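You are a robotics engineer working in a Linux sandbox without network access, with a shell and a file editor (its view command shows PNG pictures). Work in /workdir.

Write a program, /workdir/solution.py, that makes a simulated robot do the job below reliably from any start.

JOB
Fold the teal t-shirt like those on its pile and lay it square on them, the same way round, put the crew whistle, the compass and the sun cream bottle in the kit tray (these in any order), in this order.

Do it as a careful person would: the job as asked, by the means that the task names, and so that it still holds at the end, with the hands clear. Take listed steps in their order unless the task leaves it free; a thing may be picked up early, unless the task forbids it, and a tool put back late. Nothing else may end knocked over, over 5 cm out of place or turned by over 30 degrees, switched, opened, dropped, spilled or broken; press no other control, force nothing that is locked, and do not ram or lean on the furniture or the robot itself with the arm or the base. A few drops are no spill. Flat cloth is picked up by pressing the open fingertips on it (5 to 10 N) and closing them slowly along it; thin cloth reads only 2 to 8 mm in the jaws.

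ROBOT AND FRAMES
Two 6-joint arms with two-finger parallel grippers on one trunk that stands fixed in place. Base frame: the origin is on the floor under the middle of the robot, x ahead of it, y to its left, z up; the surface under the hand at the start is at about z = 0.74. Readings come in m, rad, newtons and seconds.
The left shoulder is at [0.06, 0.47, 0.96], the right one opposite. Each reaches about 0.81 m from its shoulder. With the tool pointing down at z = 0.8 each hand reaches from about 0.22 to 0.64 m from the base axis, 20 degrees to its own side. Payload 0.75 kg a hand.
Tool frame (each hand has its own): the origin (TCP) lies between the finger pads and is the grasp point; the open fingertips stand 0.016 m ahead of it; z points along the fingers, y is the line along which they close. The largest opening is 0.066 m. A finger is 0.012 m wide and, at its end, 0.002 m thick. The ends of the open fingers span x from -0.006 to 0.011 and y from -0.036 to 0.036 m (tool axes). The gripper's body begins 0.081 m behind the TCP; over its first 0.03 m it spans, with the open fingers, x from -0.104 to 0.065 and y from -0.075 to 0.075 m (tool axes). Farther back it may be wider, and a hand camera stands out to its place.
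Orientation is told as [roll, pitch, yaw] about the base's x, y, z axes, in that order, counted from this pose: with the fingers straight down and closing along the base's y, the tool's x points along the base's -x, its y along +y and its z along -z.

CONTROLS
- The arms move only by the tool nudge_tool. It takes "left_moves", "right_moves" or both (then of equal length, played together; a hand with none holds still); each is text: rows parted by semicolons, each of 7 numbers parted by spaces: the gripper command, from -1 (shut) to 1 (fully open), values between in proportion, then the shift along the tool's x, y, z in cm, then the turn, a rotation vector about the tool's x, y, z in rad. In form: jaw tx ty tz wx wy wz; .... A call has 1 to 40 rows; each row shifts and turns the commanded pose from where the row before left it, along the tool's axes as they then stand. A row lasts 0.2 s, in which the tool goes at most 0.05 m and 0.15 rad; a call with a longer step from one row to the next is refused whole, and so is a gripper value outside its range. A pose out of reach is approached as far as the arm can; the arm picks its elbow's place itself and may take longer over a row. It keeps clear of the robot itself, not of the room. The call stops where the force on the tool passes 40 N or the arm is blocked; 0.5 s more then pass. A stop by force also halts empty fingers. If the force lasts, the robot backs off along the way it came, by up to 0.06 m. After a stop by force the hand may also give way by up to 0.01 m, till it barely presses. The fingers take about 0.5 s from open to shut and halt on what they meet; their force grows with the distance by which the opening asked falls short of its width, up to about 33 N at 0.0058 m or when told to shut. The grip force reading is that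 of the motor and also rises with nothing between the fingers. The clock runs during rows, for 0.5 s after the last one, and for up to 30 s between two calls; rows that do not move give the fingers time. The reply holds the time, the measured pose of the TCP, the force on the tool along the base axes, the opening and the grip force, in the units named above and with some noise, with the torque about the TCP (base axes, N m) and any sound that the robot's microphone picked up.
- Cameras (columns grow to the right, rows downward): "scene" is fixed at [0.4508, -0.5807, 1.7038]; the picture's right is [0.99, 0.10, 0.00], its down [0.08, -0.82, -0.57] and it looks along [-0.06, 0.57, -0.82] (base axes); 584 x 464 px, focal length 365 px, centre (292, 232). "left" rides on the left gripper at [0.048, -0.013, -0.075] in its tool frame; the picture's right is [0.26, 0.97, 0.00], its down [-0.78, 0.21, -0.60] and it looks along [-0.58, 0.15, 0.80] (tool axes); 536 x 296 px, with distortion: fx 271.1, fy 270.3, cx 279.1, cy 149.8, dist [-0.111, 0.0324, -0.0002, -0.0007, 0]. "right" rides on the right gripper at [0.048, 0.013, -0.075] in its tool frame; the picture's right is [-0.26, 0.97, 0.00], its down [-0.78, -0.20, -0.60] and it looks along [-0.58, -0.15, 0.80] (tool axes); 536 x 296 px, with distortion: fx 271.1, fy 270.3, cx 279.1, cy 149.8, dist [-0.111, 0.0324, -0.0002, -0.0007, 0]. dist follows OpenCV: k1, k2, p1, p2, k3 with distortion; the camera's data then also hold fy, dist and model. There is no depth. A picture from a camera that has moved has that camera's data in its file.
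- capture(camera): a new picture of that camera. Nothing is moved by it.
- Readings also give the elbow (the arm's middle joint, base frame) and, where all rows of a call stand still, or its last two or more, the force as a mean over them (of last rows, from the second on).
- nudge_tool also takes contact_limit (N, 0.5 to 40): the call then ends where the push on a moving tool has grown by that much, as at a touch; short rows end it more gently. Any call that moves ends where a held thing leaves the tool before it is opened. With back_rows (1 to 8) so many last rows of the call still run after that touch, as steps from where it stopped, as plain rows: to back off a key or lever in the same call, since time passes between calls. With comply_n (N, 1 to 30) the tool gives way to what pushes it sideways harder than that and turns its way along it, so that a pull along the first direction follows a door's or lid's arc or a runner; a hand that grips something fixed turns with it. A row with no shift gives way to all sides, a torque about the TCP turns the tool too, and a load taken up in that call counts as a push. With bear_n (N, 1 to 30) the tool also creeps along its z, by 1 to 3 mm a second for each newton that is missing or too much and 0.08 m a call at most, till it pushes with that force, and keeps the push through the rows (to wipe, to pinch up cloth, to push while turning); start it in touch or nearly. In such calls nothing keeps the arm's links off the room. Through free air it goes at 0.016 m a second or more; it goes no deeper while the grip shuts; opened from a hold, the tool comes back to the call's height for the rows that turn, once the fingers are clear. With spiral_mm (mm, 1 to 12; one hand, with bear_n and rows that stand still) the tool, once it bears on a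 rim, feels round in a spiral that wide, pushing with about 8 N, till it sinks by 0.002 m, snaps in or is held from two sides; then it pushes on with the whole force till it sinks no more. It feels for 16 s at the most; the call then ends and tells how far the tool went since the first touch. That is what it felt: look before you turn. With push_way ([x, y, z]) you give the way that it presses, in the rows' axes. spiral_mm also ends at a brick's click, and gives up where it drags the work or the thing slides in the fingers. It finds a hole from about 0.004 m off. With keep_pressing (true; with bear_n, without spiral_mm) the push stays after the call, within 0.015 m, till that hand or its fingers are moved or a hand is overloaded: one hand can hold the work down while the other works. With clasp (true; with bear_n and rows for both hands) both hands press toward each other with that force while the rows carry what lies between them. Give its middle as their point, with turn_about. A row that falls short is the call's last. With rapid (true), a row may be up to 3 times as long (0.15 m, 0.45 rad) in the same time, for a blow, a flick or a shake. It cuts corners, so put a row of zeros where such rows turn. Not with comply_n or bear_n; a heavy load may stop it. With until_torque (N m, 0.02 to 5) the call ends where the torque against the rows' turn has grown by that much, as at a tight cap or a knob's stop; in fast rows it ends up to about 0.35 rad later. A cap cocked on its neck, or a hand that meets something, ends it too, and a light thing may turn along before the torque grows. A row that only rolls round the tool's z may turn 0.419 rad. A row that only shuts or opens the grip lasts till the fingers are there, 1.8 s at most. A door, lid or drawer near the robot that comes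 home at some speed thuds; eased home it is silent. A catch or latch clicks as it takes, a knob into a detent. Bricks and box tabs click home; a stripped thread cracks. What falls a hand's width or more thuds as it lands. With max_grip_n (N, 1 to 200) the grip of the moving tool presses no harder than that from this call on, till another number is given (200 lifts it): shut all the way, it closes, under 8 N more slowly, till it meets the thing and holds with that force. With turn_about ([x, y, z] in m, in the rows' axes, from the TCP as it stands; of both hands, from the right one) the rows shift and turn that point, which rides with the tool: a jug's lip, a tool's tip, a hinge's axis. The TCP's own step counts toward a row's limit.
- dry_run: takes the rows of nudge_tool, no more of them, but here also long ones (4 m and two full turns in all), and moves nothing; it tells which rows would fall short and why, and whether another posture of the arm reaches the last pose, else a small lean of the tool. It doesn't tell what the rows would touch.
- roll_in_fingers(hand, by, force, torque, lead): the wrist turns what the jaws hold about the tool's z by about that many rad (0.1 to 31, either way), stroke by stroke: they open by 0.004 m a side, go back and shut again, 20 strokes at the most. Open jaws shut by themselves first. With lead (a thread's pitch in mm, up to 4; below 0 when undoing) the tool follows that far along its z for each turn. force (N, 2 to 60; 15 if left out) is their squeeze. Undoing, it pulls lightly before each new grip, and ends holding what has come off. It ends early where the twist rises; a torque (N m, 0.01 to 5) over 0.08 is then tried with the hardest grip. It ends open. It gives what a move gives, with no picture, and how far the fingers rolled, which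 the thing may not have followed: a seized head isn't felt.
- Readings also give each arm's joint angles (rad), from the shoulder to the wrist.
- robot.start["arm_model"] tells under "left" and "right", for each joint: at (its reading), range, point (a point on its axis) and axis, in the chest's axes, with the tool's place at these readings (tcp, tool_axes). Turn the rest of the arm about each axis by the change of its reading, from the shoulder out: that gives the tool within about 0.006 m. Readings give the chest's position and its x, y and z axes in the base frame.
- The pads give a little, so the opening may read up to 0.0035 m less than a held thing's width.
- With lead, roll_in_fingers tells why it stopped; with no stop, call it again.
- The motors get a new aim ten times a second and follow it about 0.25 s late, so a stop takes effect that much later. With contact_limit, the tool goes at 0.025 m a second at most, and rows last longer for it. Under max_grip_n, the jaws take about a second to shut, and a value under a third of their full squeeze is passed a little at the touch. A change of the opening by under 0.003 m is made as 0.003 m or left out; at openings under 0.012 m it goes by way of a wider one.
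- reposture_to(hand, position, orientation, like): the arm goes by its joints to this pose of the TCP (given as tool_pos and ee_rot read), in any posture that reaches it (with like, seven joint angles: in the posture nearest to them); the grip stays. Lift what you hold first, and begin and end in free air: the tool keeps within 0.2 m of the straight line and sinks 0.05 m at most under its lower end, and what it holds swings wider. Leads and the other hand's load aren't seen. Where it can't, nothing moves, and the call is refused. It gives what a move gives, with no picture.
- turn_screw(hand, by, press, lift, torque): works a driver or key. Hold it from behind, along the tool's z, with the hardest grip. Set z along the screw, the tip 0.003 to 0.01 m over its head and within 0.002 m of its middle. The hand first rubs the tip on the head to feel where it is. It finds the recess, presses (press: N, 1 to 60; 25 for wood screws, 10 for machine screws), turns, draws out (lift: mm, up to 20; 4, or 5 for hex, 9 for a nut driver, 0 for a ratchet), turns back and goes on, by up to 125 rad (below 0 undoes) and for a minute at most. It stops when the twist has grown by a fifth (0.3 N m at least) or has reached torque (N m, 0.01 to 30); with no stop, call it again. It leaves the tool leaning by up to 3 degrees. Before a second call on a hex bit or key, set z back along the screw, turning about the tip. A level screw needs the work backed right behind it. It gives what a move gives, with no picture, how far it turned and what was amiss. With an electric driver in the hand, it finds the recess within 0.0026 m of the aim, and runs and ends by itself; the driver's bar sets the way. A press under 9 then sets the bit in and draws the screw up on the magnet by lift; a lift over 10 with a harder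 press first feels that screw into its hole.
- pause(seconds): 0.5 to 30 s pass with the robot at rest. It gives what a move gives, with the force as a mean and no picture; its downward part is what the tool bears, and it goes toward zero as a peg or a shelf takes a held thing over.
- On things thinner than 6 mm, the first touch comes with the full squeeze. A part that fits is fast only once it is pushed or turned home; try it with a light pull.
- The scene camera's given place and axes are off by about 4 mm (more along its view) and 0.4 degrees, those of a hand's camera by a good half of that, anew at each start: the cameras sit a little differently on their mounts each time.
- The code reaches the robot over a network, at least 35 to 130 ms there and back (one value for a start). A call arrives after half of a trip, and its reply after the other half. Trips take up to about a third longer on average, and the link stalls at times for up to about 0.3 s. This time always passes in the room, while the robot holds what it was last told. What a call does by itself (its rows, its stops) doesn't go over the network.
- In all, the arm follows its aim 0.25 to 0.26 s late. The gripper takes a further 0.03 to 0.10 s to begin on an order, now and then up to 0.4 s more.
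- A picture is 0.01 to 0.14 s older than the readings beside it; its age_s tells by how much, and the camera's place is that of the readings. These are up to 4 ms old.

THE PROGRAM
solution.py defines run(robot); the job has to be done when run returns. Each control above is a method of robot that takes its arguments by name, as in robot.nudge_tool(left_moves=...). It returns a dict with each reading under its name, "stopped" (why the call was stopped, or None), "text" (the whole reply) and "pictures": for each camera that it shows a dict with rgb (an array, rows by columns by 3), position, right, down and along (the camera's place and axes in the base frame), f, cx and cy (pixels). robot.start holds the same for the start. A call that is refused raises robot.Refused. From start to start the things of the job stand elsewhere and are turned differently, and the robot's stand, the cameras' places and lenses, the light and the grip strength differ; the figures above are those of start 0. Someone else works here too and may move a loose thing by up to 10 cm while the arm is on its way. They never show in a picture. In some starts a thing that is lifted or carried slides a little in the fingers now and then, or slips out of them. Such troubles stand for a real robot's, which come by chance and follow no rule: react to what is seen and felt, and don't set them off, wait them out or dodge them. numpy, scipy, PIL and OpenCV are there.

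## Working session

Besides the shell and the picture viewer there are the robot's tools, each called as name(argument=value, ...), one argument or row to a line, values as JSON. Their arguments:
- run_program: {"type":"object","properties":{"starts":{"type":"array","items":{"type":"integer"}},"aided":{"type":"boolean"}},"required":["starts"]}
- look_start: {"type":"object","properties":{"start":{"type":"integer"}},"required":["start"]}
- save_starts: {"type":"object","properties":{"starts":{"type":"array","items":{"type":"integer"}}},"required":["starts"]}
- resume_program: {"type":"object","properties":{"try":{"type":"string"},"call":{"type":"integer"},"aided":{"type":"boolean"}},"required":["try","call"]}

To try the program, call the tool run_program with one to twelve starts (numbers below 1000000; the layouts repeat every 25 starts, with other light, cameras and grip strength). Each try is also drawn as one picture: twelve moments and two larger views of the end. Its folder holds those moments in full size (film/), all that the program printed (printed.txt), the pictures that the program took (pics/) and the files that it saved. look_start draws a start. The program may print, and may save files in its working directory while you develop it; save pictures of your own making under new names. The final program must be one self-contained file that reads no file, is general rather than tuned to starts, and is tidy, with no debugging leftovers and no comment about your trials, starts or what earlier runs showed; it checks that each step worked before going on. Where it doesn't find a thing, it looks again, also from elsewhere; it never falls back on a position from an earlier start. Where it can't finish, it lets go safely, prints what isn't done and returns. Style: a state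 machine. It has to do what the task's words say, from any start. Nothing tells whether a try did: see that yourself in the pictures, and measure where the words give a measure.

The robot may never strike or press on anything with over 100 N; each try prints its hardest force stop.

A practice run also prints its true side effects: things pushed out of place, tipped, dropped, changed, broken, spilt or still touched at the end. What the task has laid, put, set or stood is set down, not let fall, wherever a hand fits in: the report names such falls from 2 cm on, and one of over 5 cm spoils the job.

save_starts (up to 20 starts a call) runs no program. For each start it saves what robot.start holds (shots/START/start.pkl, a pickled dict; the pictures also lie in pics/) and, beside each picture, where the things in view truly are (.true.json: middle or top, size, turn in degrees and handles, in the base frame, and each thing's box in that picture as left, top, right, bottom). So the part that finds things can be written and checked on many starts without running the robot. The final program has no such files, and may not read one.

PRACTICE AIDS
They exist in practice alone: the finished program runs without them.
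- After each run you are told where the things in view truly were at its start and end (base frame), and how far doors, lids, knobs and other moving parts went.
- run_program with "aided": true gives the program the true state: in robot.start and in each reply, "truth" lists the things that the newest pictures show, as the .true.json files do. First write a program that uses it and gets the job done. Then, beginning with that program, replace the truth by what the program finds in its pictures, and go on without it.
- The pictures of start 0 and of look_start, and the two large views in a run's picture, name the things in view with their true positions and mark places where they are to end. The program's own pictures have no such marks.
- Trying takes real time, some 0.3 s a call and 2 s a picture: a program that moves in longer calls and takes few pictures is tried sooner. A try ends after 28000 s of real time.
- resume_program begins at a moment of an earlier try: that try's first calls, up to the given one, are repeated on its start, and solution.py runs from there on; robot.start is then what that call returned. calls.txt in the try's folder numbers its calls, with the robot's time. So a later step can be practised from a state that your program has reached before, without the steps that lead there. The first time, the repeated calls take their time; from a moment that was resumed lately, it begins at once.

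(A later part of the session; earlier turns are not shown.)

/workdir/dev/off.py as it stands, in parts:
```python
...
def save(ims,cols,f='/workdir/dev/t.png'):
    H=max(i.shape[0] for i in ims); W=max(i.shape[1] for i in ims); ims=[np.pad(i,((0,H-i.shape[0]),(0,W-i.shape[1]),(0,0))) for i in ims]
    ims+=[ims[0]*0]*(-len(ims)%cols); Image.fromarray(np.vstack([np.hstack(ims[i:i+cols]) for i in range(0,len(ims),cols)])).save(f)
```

```bash
cd /workdir && ls src; cat src/d_*.py; python3 - <<'E'
from PIL import Image, ImageDraw
fs=['074_right','076_right','078_right','091_right','093_right','101_right','108_right','123_right','125_right','137_right']
W,H=536,296
im=Image.new('RGB',(W*3,H*4))
for i,f in enumerate(fs):
    a=Image.open(f'runs/063_start868/pics/{f}.png'); ImageDraw.Draw(a).text((4,4),f,fill='red'); im.paste(a,(i%3*W,i//3*H))
im.save('dev/t2.png')
E
```

```text
a_core.py
b_shirt.py
c_cloth.py
d_transfer.py
e_things.py
f_kit.py
g_job.py


# ---------------------------------------------------------------- stacking the shirt

PILE_TOP = TABLE + 0.042
PILE_LENGTH, PILE_WIDTH = 0.229, 0.189
PRINT_AT = (0.091, 0.003)              # the middle of the print's white parts on a folded shirt
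SAIL_BEARING = -0.62                   # which way its yellow sail lies from there
GRIP_TO_PIVOT = 0.175                  # a packet drawn by its fold turns about a point this far behind the grip
PIVOT_AT = (0.44, 0.025)               # where it has room to turn
OVERSWING = 0.22                       # how much farther it turns than the hand
SWING_DRIFT = 0.025                    # how far it would drift toward the hand's side in each quarter turn
SIDE_GRIP = 0.107                      # how far from the fold the packet's side is pinched
BOTH_HALVES = 0.0057                   # the least that the fingers then read
BALANCE = 0.114                        # drawn from this far from the fold, it would follow without turning
DRAG_STRETCH = 0.019                   # how much the pinched side gives when the packet is drawn by it


class Packet:
    """A folded shirt. Its frame has its origin in the middle of the fold, and u points to the collar."""

    def __init__(self, frame, length=PILE_LENGTH, width=PILE_WIDTH):
        self.frame, self.length, self.width = frame, length, width
        self.middle = frame.moved(u=length / 2)

    def distance(self, xy):
        return np.linalg.norm(np.maximum(0, np.abs(self.middle.local(xy)) - (self.length / 2, self.width / 2)))

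    def lies_like(self, other, shift, angle):
        return (np.linalg.norm(self.middle.origin - other.middle.origin) < shift
                and abs(wrap(self.frame.angle - other.frame.angle)) < angle)


def measure_packet(view, guess, z):
    """The folded shirt that lies about at this frame with its edges at this height, or None."""
    frame, fit = fit_outline([view], guess, rectangle(0, 0.4, PILE_WIDTH / 2), (0.07, 0.0), 0.16, z, turn_spread=0.2)
    sides = np.array([side_of(view, frame, (-1, 0), (-0.03, -0.05), (0.03, 0.05), z),
                      side_of(view, frame, (0, 1), (0.02, 0.06), (0.2, 0.13), z),
                      side_of(view, frame, (1, 0), (0.16, -0.025), (0.28, 0.025), z - 0.008) + 0.011,
                      side_of(view, frame, (0, -1), (0.02, -0.13), (0.2, -0.06), z)])
    sides = np.where(np.isnan(sides), (PILE_LENGTH - 0.008, PILE_WIDTH) * 2 - np.roll(sides, 2), sides)
    if fit.sum() < 0.12 or np.isnan(sides).any():
        return None
    fold, left, collar, right = sides
    return Packet(frame.moved(-fold, (left - right) / 2), fold + collar, left + right)


def lettering_angle(view, frame, z):
    """How far the line of white letters near the fold is turned against a packet's frame; None if it isn't seen."""
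    places = grid(frame, (0.025, 0.085), (-0.075, 0.075), 0.0015)
    red = view.sample(view.rgb[..., 0].astype(np.float32), places, z)
    cloth = view.sample(cloth_and_table(view)[0], places, z) > 0
    if cloth.mean() < 0.4:
        return None
    letters = frame.local(places[red > max(1.5 * np.median(red[cloth]), (np.median(red[cloth]) + red.max()) / 2)])

    def sharpness(angle):
        counts = np.histogram(letters @ heading(angle), 120, (-0.005, 0.115))[0]
        return (np.diff(cv2.GaussianBlur(counts[None].astype(float), (0, 0), 1.5)) ** 2).sum()

    return max(np.arange(-0.25, 0.25, 0.005), key=sharpness) if len(letters) > 150 else None


def packet_by_print(view, near, z):
    """The folded shirt near this place, placed roughly by the print on its front, or None if that isn't seen."""
    places = grid(Frame(near, 0.0), (-0.22, 0.22), (-0.22, 0.22), 0.002)
    cloth = view.sample(cloth_and_table(view)[0], places, z)
    if not cloth.any():
        return None
    rim = max(cv2.findContours(cloth, cv2.RETR_EXTERNAL, cv2.CHAIN_APPROX_SIMPLE)[0], key=cv2.contourArea)
    front = cv2.erode(cv2.fillConvexPoly(np.zeros_like(cloth), cv2.convexHull(rim), 1), square(15)) > 0
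    red, _, blue = view.sample(view.rgb.astype(np.float32), places, z).transpose(2, 0, 1)
    ink = front & (red > 2.2 * np.median(red[cloth > 0]))
    white, yellow = places[ink & (blue >= 0.5 * red)], places[ink & (blue < 0.5 * red)]
    if min(len(white), len(yellow)) < 30:
        return None
    bearing = math.atan2(*(yellow.mean(0) - white.mean(0))[::-1])
    return Packet(Frame(white.mean(0), bearing - SAIL_BEARING).moved(*-np.array(PRINT_AT)))


def find_packet(rig, frame):
    """Looks for the folded shirt where it should lie, and then where its print shows it to be and from other sides."""
    guess = Packet(frame)
    rig.make_room('right')
    for yaw in (-1.57, -1.57, -0.7, 0.2, -1.2):
        view = rig.look_down('right', guess.frame.at(0.11, 0), 1.16, yaw)
        seen = packet_by_print(view, guess.middle.origin, TABLE + 0.025) or guess
        packet = measure_packet(view, guess.frame, TABLE + 0.012)
        if packet and packet.lies_like(guess, 0.06, 0.45) and packet.lies_like(seen, 0.05, 0.35):
            return packet
        guess = seen
    raise Failed('the folded shirt is not to be seen')


def find_pile(rig, guess, beside):
    """Looks for the pile where it was last seen, and then all over the table to the right of a line."""
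    outline, z = rectangle(0, PILE_LENGTH - 0.008, PILE_WIDTH / 2), PILE_TOP - 0.008
    spots = [np.array(spot) for spot in ((0.38, -0.33), (0.38, -0.52), (0.56, -0.35), (0.56, -0.55))]
    if guess:
        spots.insert(0, guess.middle.origin)
    rig.make_room('right')
    for _ in range(7):
        spot = spots.pop(0) if len(spots) > 1 else spots[0]
        view = rig.look_down('right', spot, 1.18)
        frame = find_shape(view, outline, z, 0.7, (0.15, -0.8), (0.85, beside))
        pile = frame and measure_packet(view, frame, z)
        if pile and np.linalg.norm(pile.middle.origin - spot) < 0.035:
            middle = pile.middle.moved(angle=(lettering_angle(view, pile.frame, PILE_TOP) or 0.0) - 0.01)
            return Packet(middle.moved(u=-PILE_LENGTH / 2))
        if frame:
            spots.insert(0, frame.at(PILE_LENGTH / 2, 0))
    raise Failed('the pile is not to be seen')


def swing_path(arm, fold, angle):
    """Frames of the grip as the packet is drawn out and then round, by the arm's side, till its collar points this way."""
    pivot, path = fold.moved(u=0.01 + GRIP_TO_PIVOT), []
    while len(path) < 80 and (rest := abs(wrap(pivot.angle - angle)) - OVERSWING) > 1e-3:
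        ahead = pivot.moved(u=-0.015)
        if pivot.origin[0] < PIVOT_AT[0] and pivot.u[0] < -0.5 and arm.radius(ahead.at(-GRIP_TO_PIVOT, 0)) < 0.705:
            aside = wrap(math.atan2(pivot.origin[1] - PIVOT_AT[1], -0.25) - pivot.angle)
            pivot = ahead.moved(angle=np.clip(aside, -0.05, 0.05) * (arm.side > 0))
        else:
            step = min(0.1, rest) * arm.side
            pivot = Frame(pivot.at(-0.001, 0) - (0.0, SWING_DRIFT * step * abs(pivot.u[0])), pivot.angle + step)
        path.append(pivot.moved(u=-GRIP_TO_PIVOT))
    return path


def swing_round(rig, packet, angle):
    """Draws the packet round by its fold till it heads this way. Gives the frame where it should then lie."""
    hand = rig.nearer_hand(packet.frame.origin - (0.0, 0.015))
    arm, inset = rig.arms[hand], 0.036
    if arm.radius(packet.frame.origin) > 0.66:
        raise Failed("the shirt's fold is out of reach")
    fold = Frame(packet.frame.origin, wrap(packet.frame.angle + arm.side * math.pi / 2) - arm.side * math.pi / 2)
    across = arm.side * math.pi / 2

    def plan(hand, view):
        outward = np.sign(fold.v @ (fold.origin - arm.shoulder[:2])) * np.clip(8 * (arm.radius(fold.origin) - 0.59), 0, 0.7)
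        edge = side_of(view, fold, (-1, 0), (-0.03, -0.03), (0.05, 0.03), TABLE + 0.01) if view else 0.0
        return Pinch(fold.at(inset - np.nan_to_num(edge), 0), -fold.u, fold.angle + across, inset + 0.018,
                     fold.u * 0.04 + fold.v * outward, force=14.0, thickness=0.02)

    rig.make_room(hand)
    pinch_up(rig, [hand], plan)
    grips = swing_path(arm, fold, angle)
    path = [arm.goal.but(z=TABLE + 0.028)] + [Pose(grip.origin, TABLE + 0.028, grip.angle + across) for grip in grips]
    onward = -grips[-1].u
    draw(rig, {hand: path + [path[-1].but(z=TABLE + 0.018, by=onward * 0.005, lean=onward * 0.1)]}, 0.025)
    let_go(rig, {hand: onward}, 0.01)
    return Frame(grips[-1].at(-0.03, 0), angle)


def brush_collar(rig, packet):
    """Strokes the fingertips over the packet toward the neck, which lays down a collar that has curled back."""
    hand = rig.nearer_hand(packet.frame.at(packet.length, 0))
    rig.make_room(hand)
    stroke = [Pose(packet.frame.at(u, 0), TABLE + height, packet.frame.angle, gap=0.036)
              for u, height in ((0.08, 0.14), (0.08, 0.04), (0.16, 0.026), (0.25, 0.016), (0.26, 0.1))]
    rig.move({hand: [rig.arms[hand].goal.but(z=max(0.88, rig.arms[hand].goal.z))] + stroke[:1]})
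    rig.move({hand: stroke[1:]}, step=0.02)


def lift_side(rig, packet, inset):
    """Pinches the packet's right side this far in and peels it up. Gives the grip's place from the packet's middle.

    If the fingers close further as they rise, the lower half has stayed behind, and the side is laid back.
    """
    arm, frame = rig.arms['right'], packet.middle

    def plan(hand, view):
        edge = side_of(view, frame, (0, -1), (-0.04, -0.13), (0.04, -0.03), TABLE + 0.01) if view else np.nan
        edge = packet.width / 2 if np.isnan(edge) else edge
        return Pinch(packet.frame.at(SIDE_GRIP, inset - edge), -frame.v, frame.angle, min(OPEN, inset + 0.018),
                     frame.v * 0.13, force=11.5, thickness=0.02, scoop=0.3, least=BOTH_HALVES)

    pinch_up(rig, ['right'], plan)
    low, gap = Pose(arm.tip[:2], TABLE + 0.02, frame.angle), arm.gap
    draw(rig, {'right': [low.but(lean=arm.goal.lean), low.but(by=frame.v * 0.025, up=0.04)]}, 0.02)
    if arm.gap < max(0.93 * BOTH_HALVES, gap - 0.0012):
        draw(rig, {'right': [low.but(by=-frame.v * 0.01)]}, 0.02)
        let_go(rig, {'right': -frame.v}, 0.025)
        raise Failed("the shirt's lower half did not come along")
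    return frame.local(low.xy)


def draw_onto(rig, packet, pile, inset):
    """Draws the packet by its right side up over the pile's edge and across it."""
    grip_u, grip_v = lift_side(rig, packet, inset)
    end = grip_v - DRAG_STRETCH
    places = [(PILE_WIDTH / 2 + 0.04, 0.075), (PILE_WIDTH / 2 - 0.04, 0.075),
              (end + 0.05, 0.05), (end, 0.022), (end + 0.01, 0.02)]
    twist = np.clip(13 * (grip_u + packet.length / 2 - BALANCE), -0.2, 0.2)
    path = [Pose(pile.middle.at(grip_u - 0.001, v), PILE_TOP + height, pile.frame.angle + twist) for v, height in places]
    draw(rig, {'right': path}, 0.02)
    let_go(rig, {'right': -pile.frame.v}, 0.025)


def lie_on_pile(view, pile):
    """How far the cloth reaches beyond the pile's edges, and whether the top shirt's print lies as the pile's did."""
    beyond = np.array([pile.distance(place) for place in cloth_outline(view, PILE_TOP)[1]] + [0.0] * 10)
    top = packet_by_print(view, pile.middle.origin, PILE_TOP + 0.028)
    return np.sort(beyond[beyond < 0.2])[-10], bool(top) and top.lies_like(pile, 0.035, 0.25)
```

View /workdir/dev/t2.png

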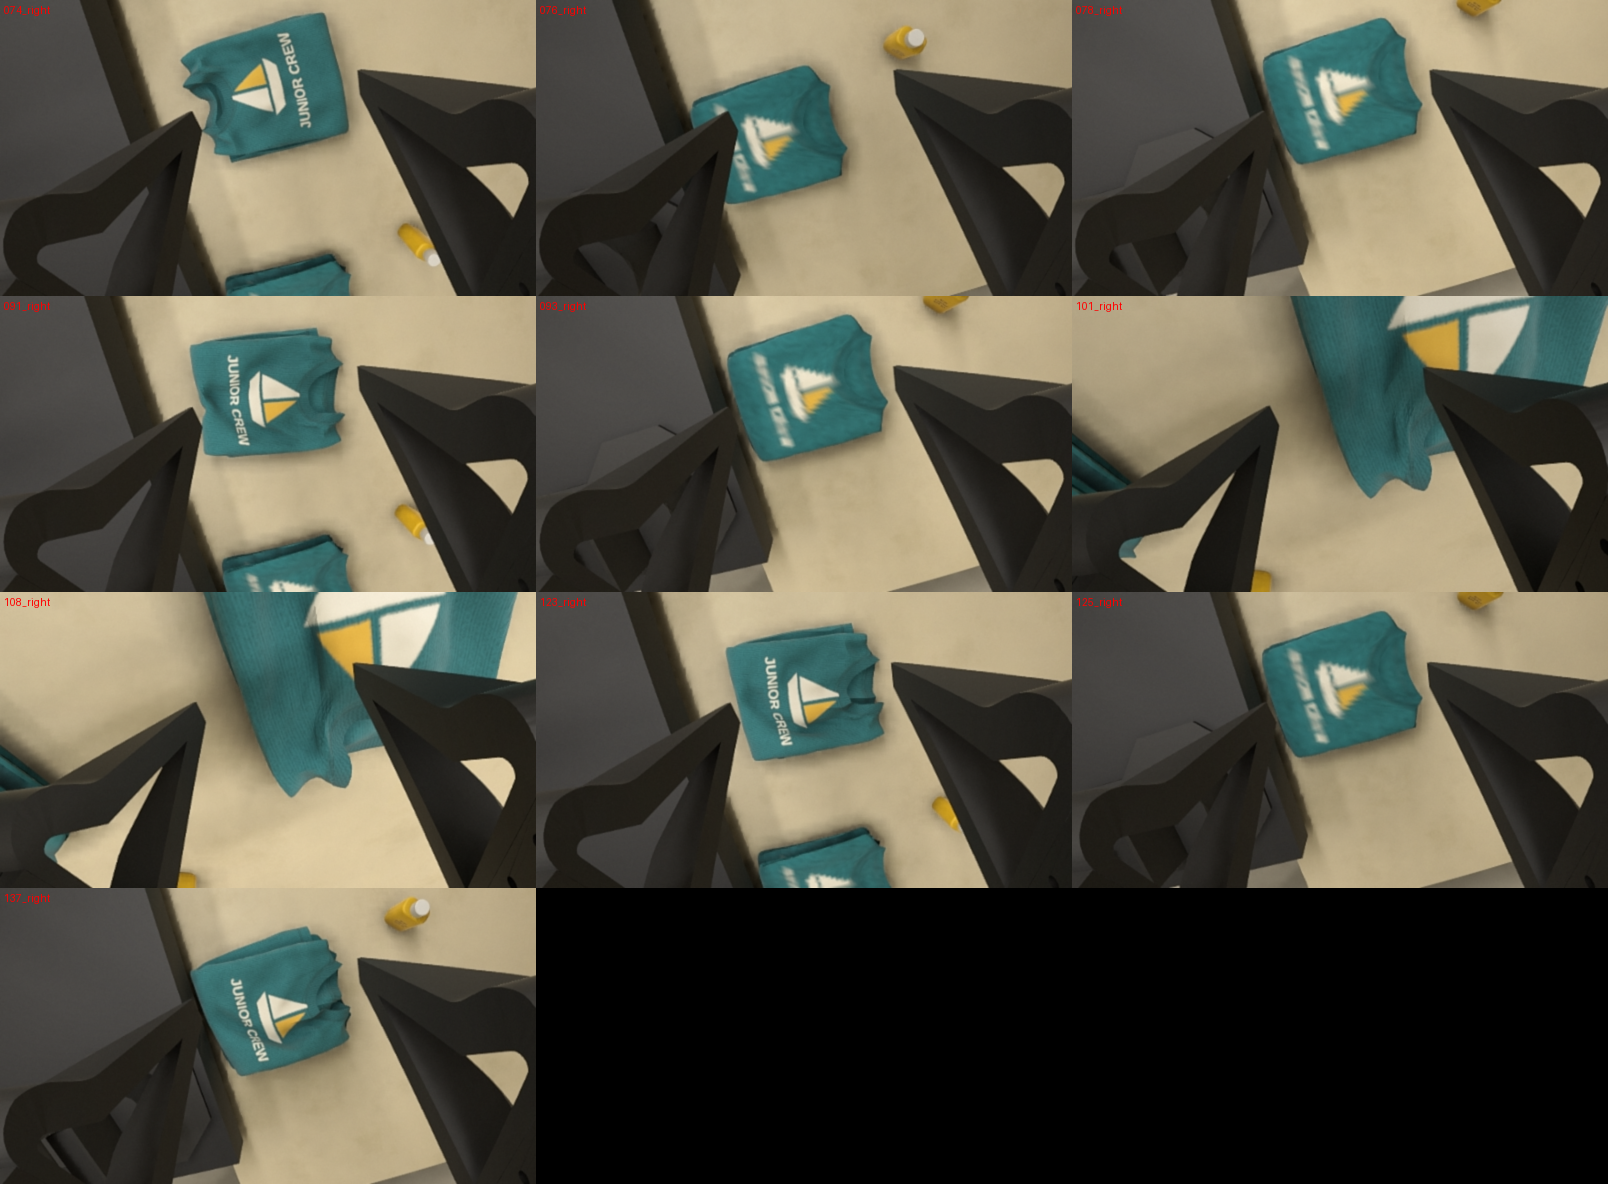

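```bash
cd /workdir && cat src/c_cloth.py; cat build.sh; ls dev | tr '\n' ' '
```

```text
# ---------------------------------------------------------------- folding the shirt

HEM_FOLD, SLEEVE_FOLD = 0.091, 0.095   # the side folds' distance from the shirt's middle
HEM_AT = 0.187                         # how far out the hem is to lie: clear of the robot, with the shoulders in reach
HEM_GRIP, SLEEVE_GRIP = np.array([0.032, 0.1415]), np.array([0.305, 0.2145])
SHOULDERS = np.array([(0.3, 0.088), (0.431, 0.088), (0.4458, 0.0513), (0.435, 0.0),
                      (0.4458, -0.0513), (0.431, -0.088), (0.3, -0.088)])
PRESS_REACH = 0.705                    # how far from its shoulder an arm can still press on the table
CREST = 0.575                          # how far out the shoulders are lifted
DRAPE = 0.288                          # how far the hem then lies behind them
LAY_DOWN = [(0.20, 0.205, 0.0), (0.12, 0.135, 0.0), (0.06, 0.068, 0.09), (0.022, 0.035, 0.95)]    # from the hem, height, twist


class Pinch:
    """A pinch at the cloth's edge: one finger on the cloth at a spot, the other outward of it on the table.

    As they close, the fingers lean inward by the scoop, which keeps the outer one on the table beside thick cloth.
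    They have got all the layers that they should if they stay the least gap apart.
    """

    def __init__(self, spot, outward, yaw, gap, lean=(0.0, 0.0), force=12.0, thickness=0.0, scoop=0.0, least=0.0):
        self.spot, self.outward, self.yaw, self.gap = spot, outward, yaw, gap
        self.lean, self.force, self.thickness, self.scoop, self.least = np.array(lean, float), force, thickness, scoop, least

    def pose(self, arm, height, gap=None):
        """The hand's pose with the lower fingertip at this height over the table."""
        gap = self.gap if gap is None else gap
        pose = Pose(self.spot, TABLE, self.yaw, self.lean - self.outward * self.scoop * (1 - gap / self.gap), gap)
        axes = arm.place(pose)[1]
        across = axes[:, 1] * np.sign(axes[:2, 1] @ self.outward)
        return pose.but(by=across[:2] * gap / 2, up=height + abs(across[2]) * (gap / 2 + 0.002) + 0.006 * abs(axes[2, 0]))


def holds_cloth(arm):
    return 0.0012 < arm.gap < 0.02


def draw(rig, paths, step):
    """Moves hands that hold the cloth."""
    rig.move(paths, step=step)
    if not all(holds_cloth(rig.arms[hand]) for hand in paths):
        raise Failed('the cloth slipped from the fingers')


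def hover(rig, pinches, height=0.05):
    paths = {}
    for hand, pinch in pinches.items():
        arm = rig.arms[hand]
        over = pinch.pose(arm, pinch.thickness + height)
        paths[hand] = [over]
        if np.linalg.norm(over.xy - arm.goal.xy) > 0.04:
            paths[hand] = [arm.goal.but(z=max(0.86, arm.goal.z)), over.but(z=max(0.86, over.z)), over]
    rig.move(paths)


def press_and_close(rig, pinches):
    """Presses the open fingertips down and closes them along the table. Gives the hands that got no cloth."""
    arms = rig.arms
    rig.move({hand: [pinch.pose(arms[hand], pinch.thickness + 0.016)] for hand, pinch in pinches.items()})
    depth = {hand: (pinch.force - 3) * arms[hand].give(pinch.spot) - 0.002 for hand, pinch in pinches.items()}
    rig.move({hand: [pinch.pose(arms[hand], 0.006), pinch.pose(arms[hand], -depth[hand])]
              for hand, pinch in pinches.items()}, step=0.01, loaded=True, may_stop=True)
    for _ in range(3):
        light = {hand: pinch for hand, pinch in pinches.items() if arms[hand].force[2] < 0.75 * pinch.force}
        if not light:
            break
        for hand, pinch in light.items():
            depth[hand] += max(0.0015, (pinch.force - max(3, arms[hand].force[2])) * arms[hand].give(pinch.spot))
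        rig.move({hand: [pinch.pose(arms[hand], -depth[hand])] for hand, pinch in light.items()}, loaded=True, may_stop=True)
    rig.move({hand: [pinch.pose(arms[hand], -depth[hand] - 0.03 * (pinch.gap - gap), gap)
                     for gap in np.linspace(pinch.gap, 0, round(pinch.gap / 0.009) + 1)[1:]]
              for hand, pinch in pinches.items()}, loaded=True, may_stop=True)
    return [hand for hand, pinch in pinches.items() if not holds_cloth(arms[hand]) or arms[hand].gap < pinch.least]


def pinch_up(rig, hands, plan, look_first=False):
    """Pinches the cloth with these hands. plan(hand, view) gives a pinch, by a hand's picture if there is one."""
    pinches = {hand: plan(hand, None) for hand in hands}
    for attempt, tip_over in enumerate((0.0, 0.04, -0.03, 0.07)):
        hover(rig, pinches)
        if look_first or attempt:
            pinches = {hand: plan(hand, rig.look(hand)) for hand in pinches}
        for hand, pinch in pinches.items():
            pinch.lean -= pinch.outward * tip_over
            pinch.least *= attempt < 3
            sideways = pinch.outward[::-1] * (1, -1)
            for _ in range(6 * (pinch.spot[0] < 0.3)):
                if rig.clears_body(hand, pinch.pose(rig.arms[hand], -0.008).but(by=(-0.005, 0.0))):
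                    break
                pinch.lean -= 0.06 * sideways * np.sign(sideways[0])
        pinches = {hand: pinches[hand] for hand in press_and_close(rig, pinches)}
        if not pinches:
            return
        rig.move({hand: [pinch.pose(rig.arms[hand], 0.003), pinch.pose(rig.arms[hand], 0.02)] for hand, pinch in pinches.items()})
    raise Failed('the cloth could not be pinched')


def let_go(rig, onward, sweep):
    """Opens the hands a little, strokes the pinched cloth flat in the direction given for each, and lifts them."""
    rig.grip(onward, 0.025)
    swept = {hand: rig.arms[hand].goal.but(by=direction * sweep, up=-0.004) for hand, direction in onward.items()}
    rig.move({hand: [pose, pose.but(by=onward[hand] * 0.005, up=0.09)] for hand, pose in swept.items()}, step=0.025)


def fold_over(rig, hand, target, height):
    """Carries the pinched cloth over an arc to a target, lays it down and lets go."""
    arm = rig.arms[hand]
    begin, path = arm.goal.but(xy=arm.tip[:2]), []
    for angle in np.linspace(0, math.pi, 7)[1:]:
        part = (1 - math.cos(angle)) / 4 + angle / (2 * math.pi)
        path.append(begin.but(by=(target - begin.xy) * part,
                              z=TABLE + height * math.sin(angle) + 0.021 * part + (0.008 if angle < 2 else 0)))
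    draw(rig, {hand: path}, 0.025)
    rig.grip([hand], 0.05)
    rig.move({hand: [arm.goal.but(by=unit(target - begin.xy) * 0.01, z=0.87)]}, step=0.025)


def calibration_views(rig, shirt):
    """Pictures of the flat shirt's edge from both hands in several postures."""
    views = []
    for u, v, z, yaw in ((0.07, 0.15, 0.86, 1.57), (0.17, 0.12, 0.88, 1.57), (0.19, 0.17, 0.86, 0.0), (0.31, 0.21, 0.89, -1.57)):
        paths = {}
        for hand in HANDS:
            spot = np.maximum(shirt.at(u, SIDE[hand] * v), (0.30, -1.0))
            paths[hand] = [Pose(spot, z, shirt.angle + SIDE[hand] * yaw, gap=OPEN)]
            if not views:
                paths[hand].insert(0, paths[hand][0].but(z=0.93))
        rig.move(paths)
        views += [rig.look(hand) for hand in HANDS]
    return views


def fold_hem_corners(rig, shirt):
    """Draws the shirt in by its hem, so that its shoulders come within reach, and folds the hem's corners in."""
    grip_u, grip_v = HEM_GRIP

    def plan(hand, view):
        side, frame = SIDE[hand], shirt
        if view:
            frame = fit_outline([view], shirt, OUTLINE, (grip_u + 0.02, side * 0.1665), 0.08)[0]
        return Pinch(frame.at(grip_u, side * grip_v), side * shirt.v, shirt.angle, 0.037, -side * shirt.v * 0.02 - shirt.u * 0.28)

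    pinch_up(rig, HANDS, plan)
    pull = shirt.origin[0] - HEM_AT
    if pull > 0.005:
        held = {hand: rig.arms[hand].goal.but(xy=rig.arms[hand].tip[:2], z=TABLE + 0.008) for hand in HANDS}
        drawn = {hand: pose.but(by=-shirt.u * pull + SIDE[hand] * shirt.v * 0.003) for hand, pose in held.items()}
        draw(rig, {hand: [held[hand], drawn[hand]] for hand in HANDS}, 0.015)
        shirt = shirt.moved(u=-pull)
    for hand in ('right', 'left'):
        side = SIDE[hand]
        fold_over(rig, hand, shirt.at(grip_u, side * (2 * HEM_FOLD - grip_v - 0.006)), 0.75 * (grip_v - HEM_FOLD))
        rig.move({hand: [Pose(shirt.at(0.24, side * 0.2), 0.87, shirt.angle, gap=0.04)]})
    return shirt


def fold_sleeves(rig, shirt, hands):
    """Folds the sleeves over the back; they have swung a little about the neck, toward the hem.

    The second fold draws its shoulder inward, so that one is left to the arm that has reach to spare.
    """
    grip_u, grip_v = SLEEVE_GRIP

    def plan(hand, view):
        side = SIDE[hand]
        frame = shirt.moved(0.44, side * 0.05, side * 0.21).moved(-0.44, -side * 0.05)
        if view:
            frame = fit_outline([view], frame, OUTLINE, (0.305, side * 0.23), 0.09, turn_spread=0.15)[0]
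        return Pinch(frame.at(grip_u, side * grip_v), side * shirt.v, shirt.angle, 0.036, -side * shirt.v * 0.02, 9.0)

    pinch_up(rig, hands, plan, look_first=True)
    for hand in sorted(hands, key=lambda hand: SIDE[hand] * (shirt.origin[1] + 0.02)):
        side = SIDE[hand]
        fold_over(rig, hand, shirt.at(grip_u - 0.005, side * (2 * SLEEVE_FOLD - grip_v - 0.004)), 0.75 * (grip_v - SLEEVE_FOLD))
        rig.move({hand: [Pose(shirt.at(0.16, side * 0.24), 0.9, shirt.angle + side * 0.6, gap=0.04)]})


def fold_in_half(rig, shirt, views):
    """Brings the shoulders over to the hem, which turns the shirt's front up. Gives the packet's frame.

    The hands twist only at the end, which lays the collar flat; in the air it would open the side folds.
    """
    top = fit_outline(views.values(), shirt, SHOULDERS, (0.435, 0.0), 0.08, CLOTH + 0.002, turn_spread=0.01)[0]

    def plan(hand, view):
        side = SIDE[hand]
        outward, inward = heading(top.angle + side * math.pi / 4), heading(top.angle - side * math.pi / 4)
        spot = corner_of(view or views[hand], top.at(0.43, side * 0.088), heading(top.angle + side * 0.95)) - 0.037 * outward
        radius = rig.arms[hand].radius(spot + outward * 0.025)
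        spot, tilt = spot - inward * max(0.0, radius - PRESS_REACH), np.clip(5.6 * (radius - 0.59), 0.45, 0.66)
        return Pinch(spot, outward, top.angle - side * math.pi / 4, 0.051, inward * tilt - outward * 0.02, 14.0, 0.012)

    pinch_up(rig, HANDS, plan)
    strip = Frame(shirt.origin, math.atan2(*(top.at(0.42, 0) - shirt.origin)[::-1]))
    grips = {hand: strip.local(rig.arms[hand].tip) for hand in HANDS}
    length, crest = np.mean([grip[0] for grip in grips.values()]), CREST - strip.origin[0]
    hem = crest - DRAPE
    places = [(length, 0.03, 0.0), (length - 0.01, 0.11, 0.0), (crest, 0.21, 0.0)] + [(hem + u, *rest) for u, *rest in LAY_DOWN]
    paths = {hand: [] for hand in HANDS}
    for hand in HANDS:
        side, begin = SIDE[hand], rig.arms[hand].goal
        for (u, height, twist), part in zip(places, (0.0, 0.2, 0.5, 0.75, 1.0, 1.0, 1.0)):
            paths[hand].append(Pose(strip.at(u, grips[hand][1] + side * 0.006 * min(1, 0.5 + part)), TABLE + height,
                                    begin.yaw - side * twist, begin.lean * (1 - part) - side * strip.v * 0.42 * part))
    draw(rig, paths, 0.03)
    let_go(rig, {hand: -strip.u for hand in HANDS}, 0.03)
    rig.move({hand: [Pose((0.34, strip.origin[1] + SIDE[hand] * 0.3), 0.95, gap=0.04)] for hand in HANDS})
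    return strip.moved(u=hem + 0.19, angle=math.pi)
cd /workdir
if [ "$1" = final ]; then cat src/[a-g]_*.py > solution.py; else cat src/[a-g]_*.py dev/shim.py dev/$1.py dev/tail.py > solution.py; fi
cal1.py cal2.py cal3.py cal4.py clear.py col.py e1.py e10.py e11.py e12.py e13.py e14.py e15.py e16.py e17.py e18.py e19.py e2.py e20.py e21.py e22.py e23.py e24.py e25.py e3.py e4.py e5.py e6.py e7.py e8.py e9.py ed.py fake.py fake2.py faults2.py faults_old.py final_049.py final_056.py final_062.py final_v1.py first.py fit.py fit2.py full.py full_trayfault.py gr.npy gr.py grid.py hf.sh hold.py items.py kin.py last.sh lib0.py lib1.py lib2.py logo.py lp.py lp2.py m0.png m1.png m2.png mont.py montage.py off.py old_draw.py old_flip.py old_half.py opt.py ph.py pics.py pl.py plat.py pm.py pr.py pr2.py probe.py q.py queue.txt reach2.py recal.py rect.py reg.py res.py shim.py show.py shp.py slid.py slides.py spots.py src_before048 src_before051 src_before061 src_v1 stacks.py stages.py sum.sh sz.py t.png t1.png t1.py t2.png t2.py tail.py tf.py tl.py tl2.py tops.py tr.py tw.py v24.py wid.py 
```

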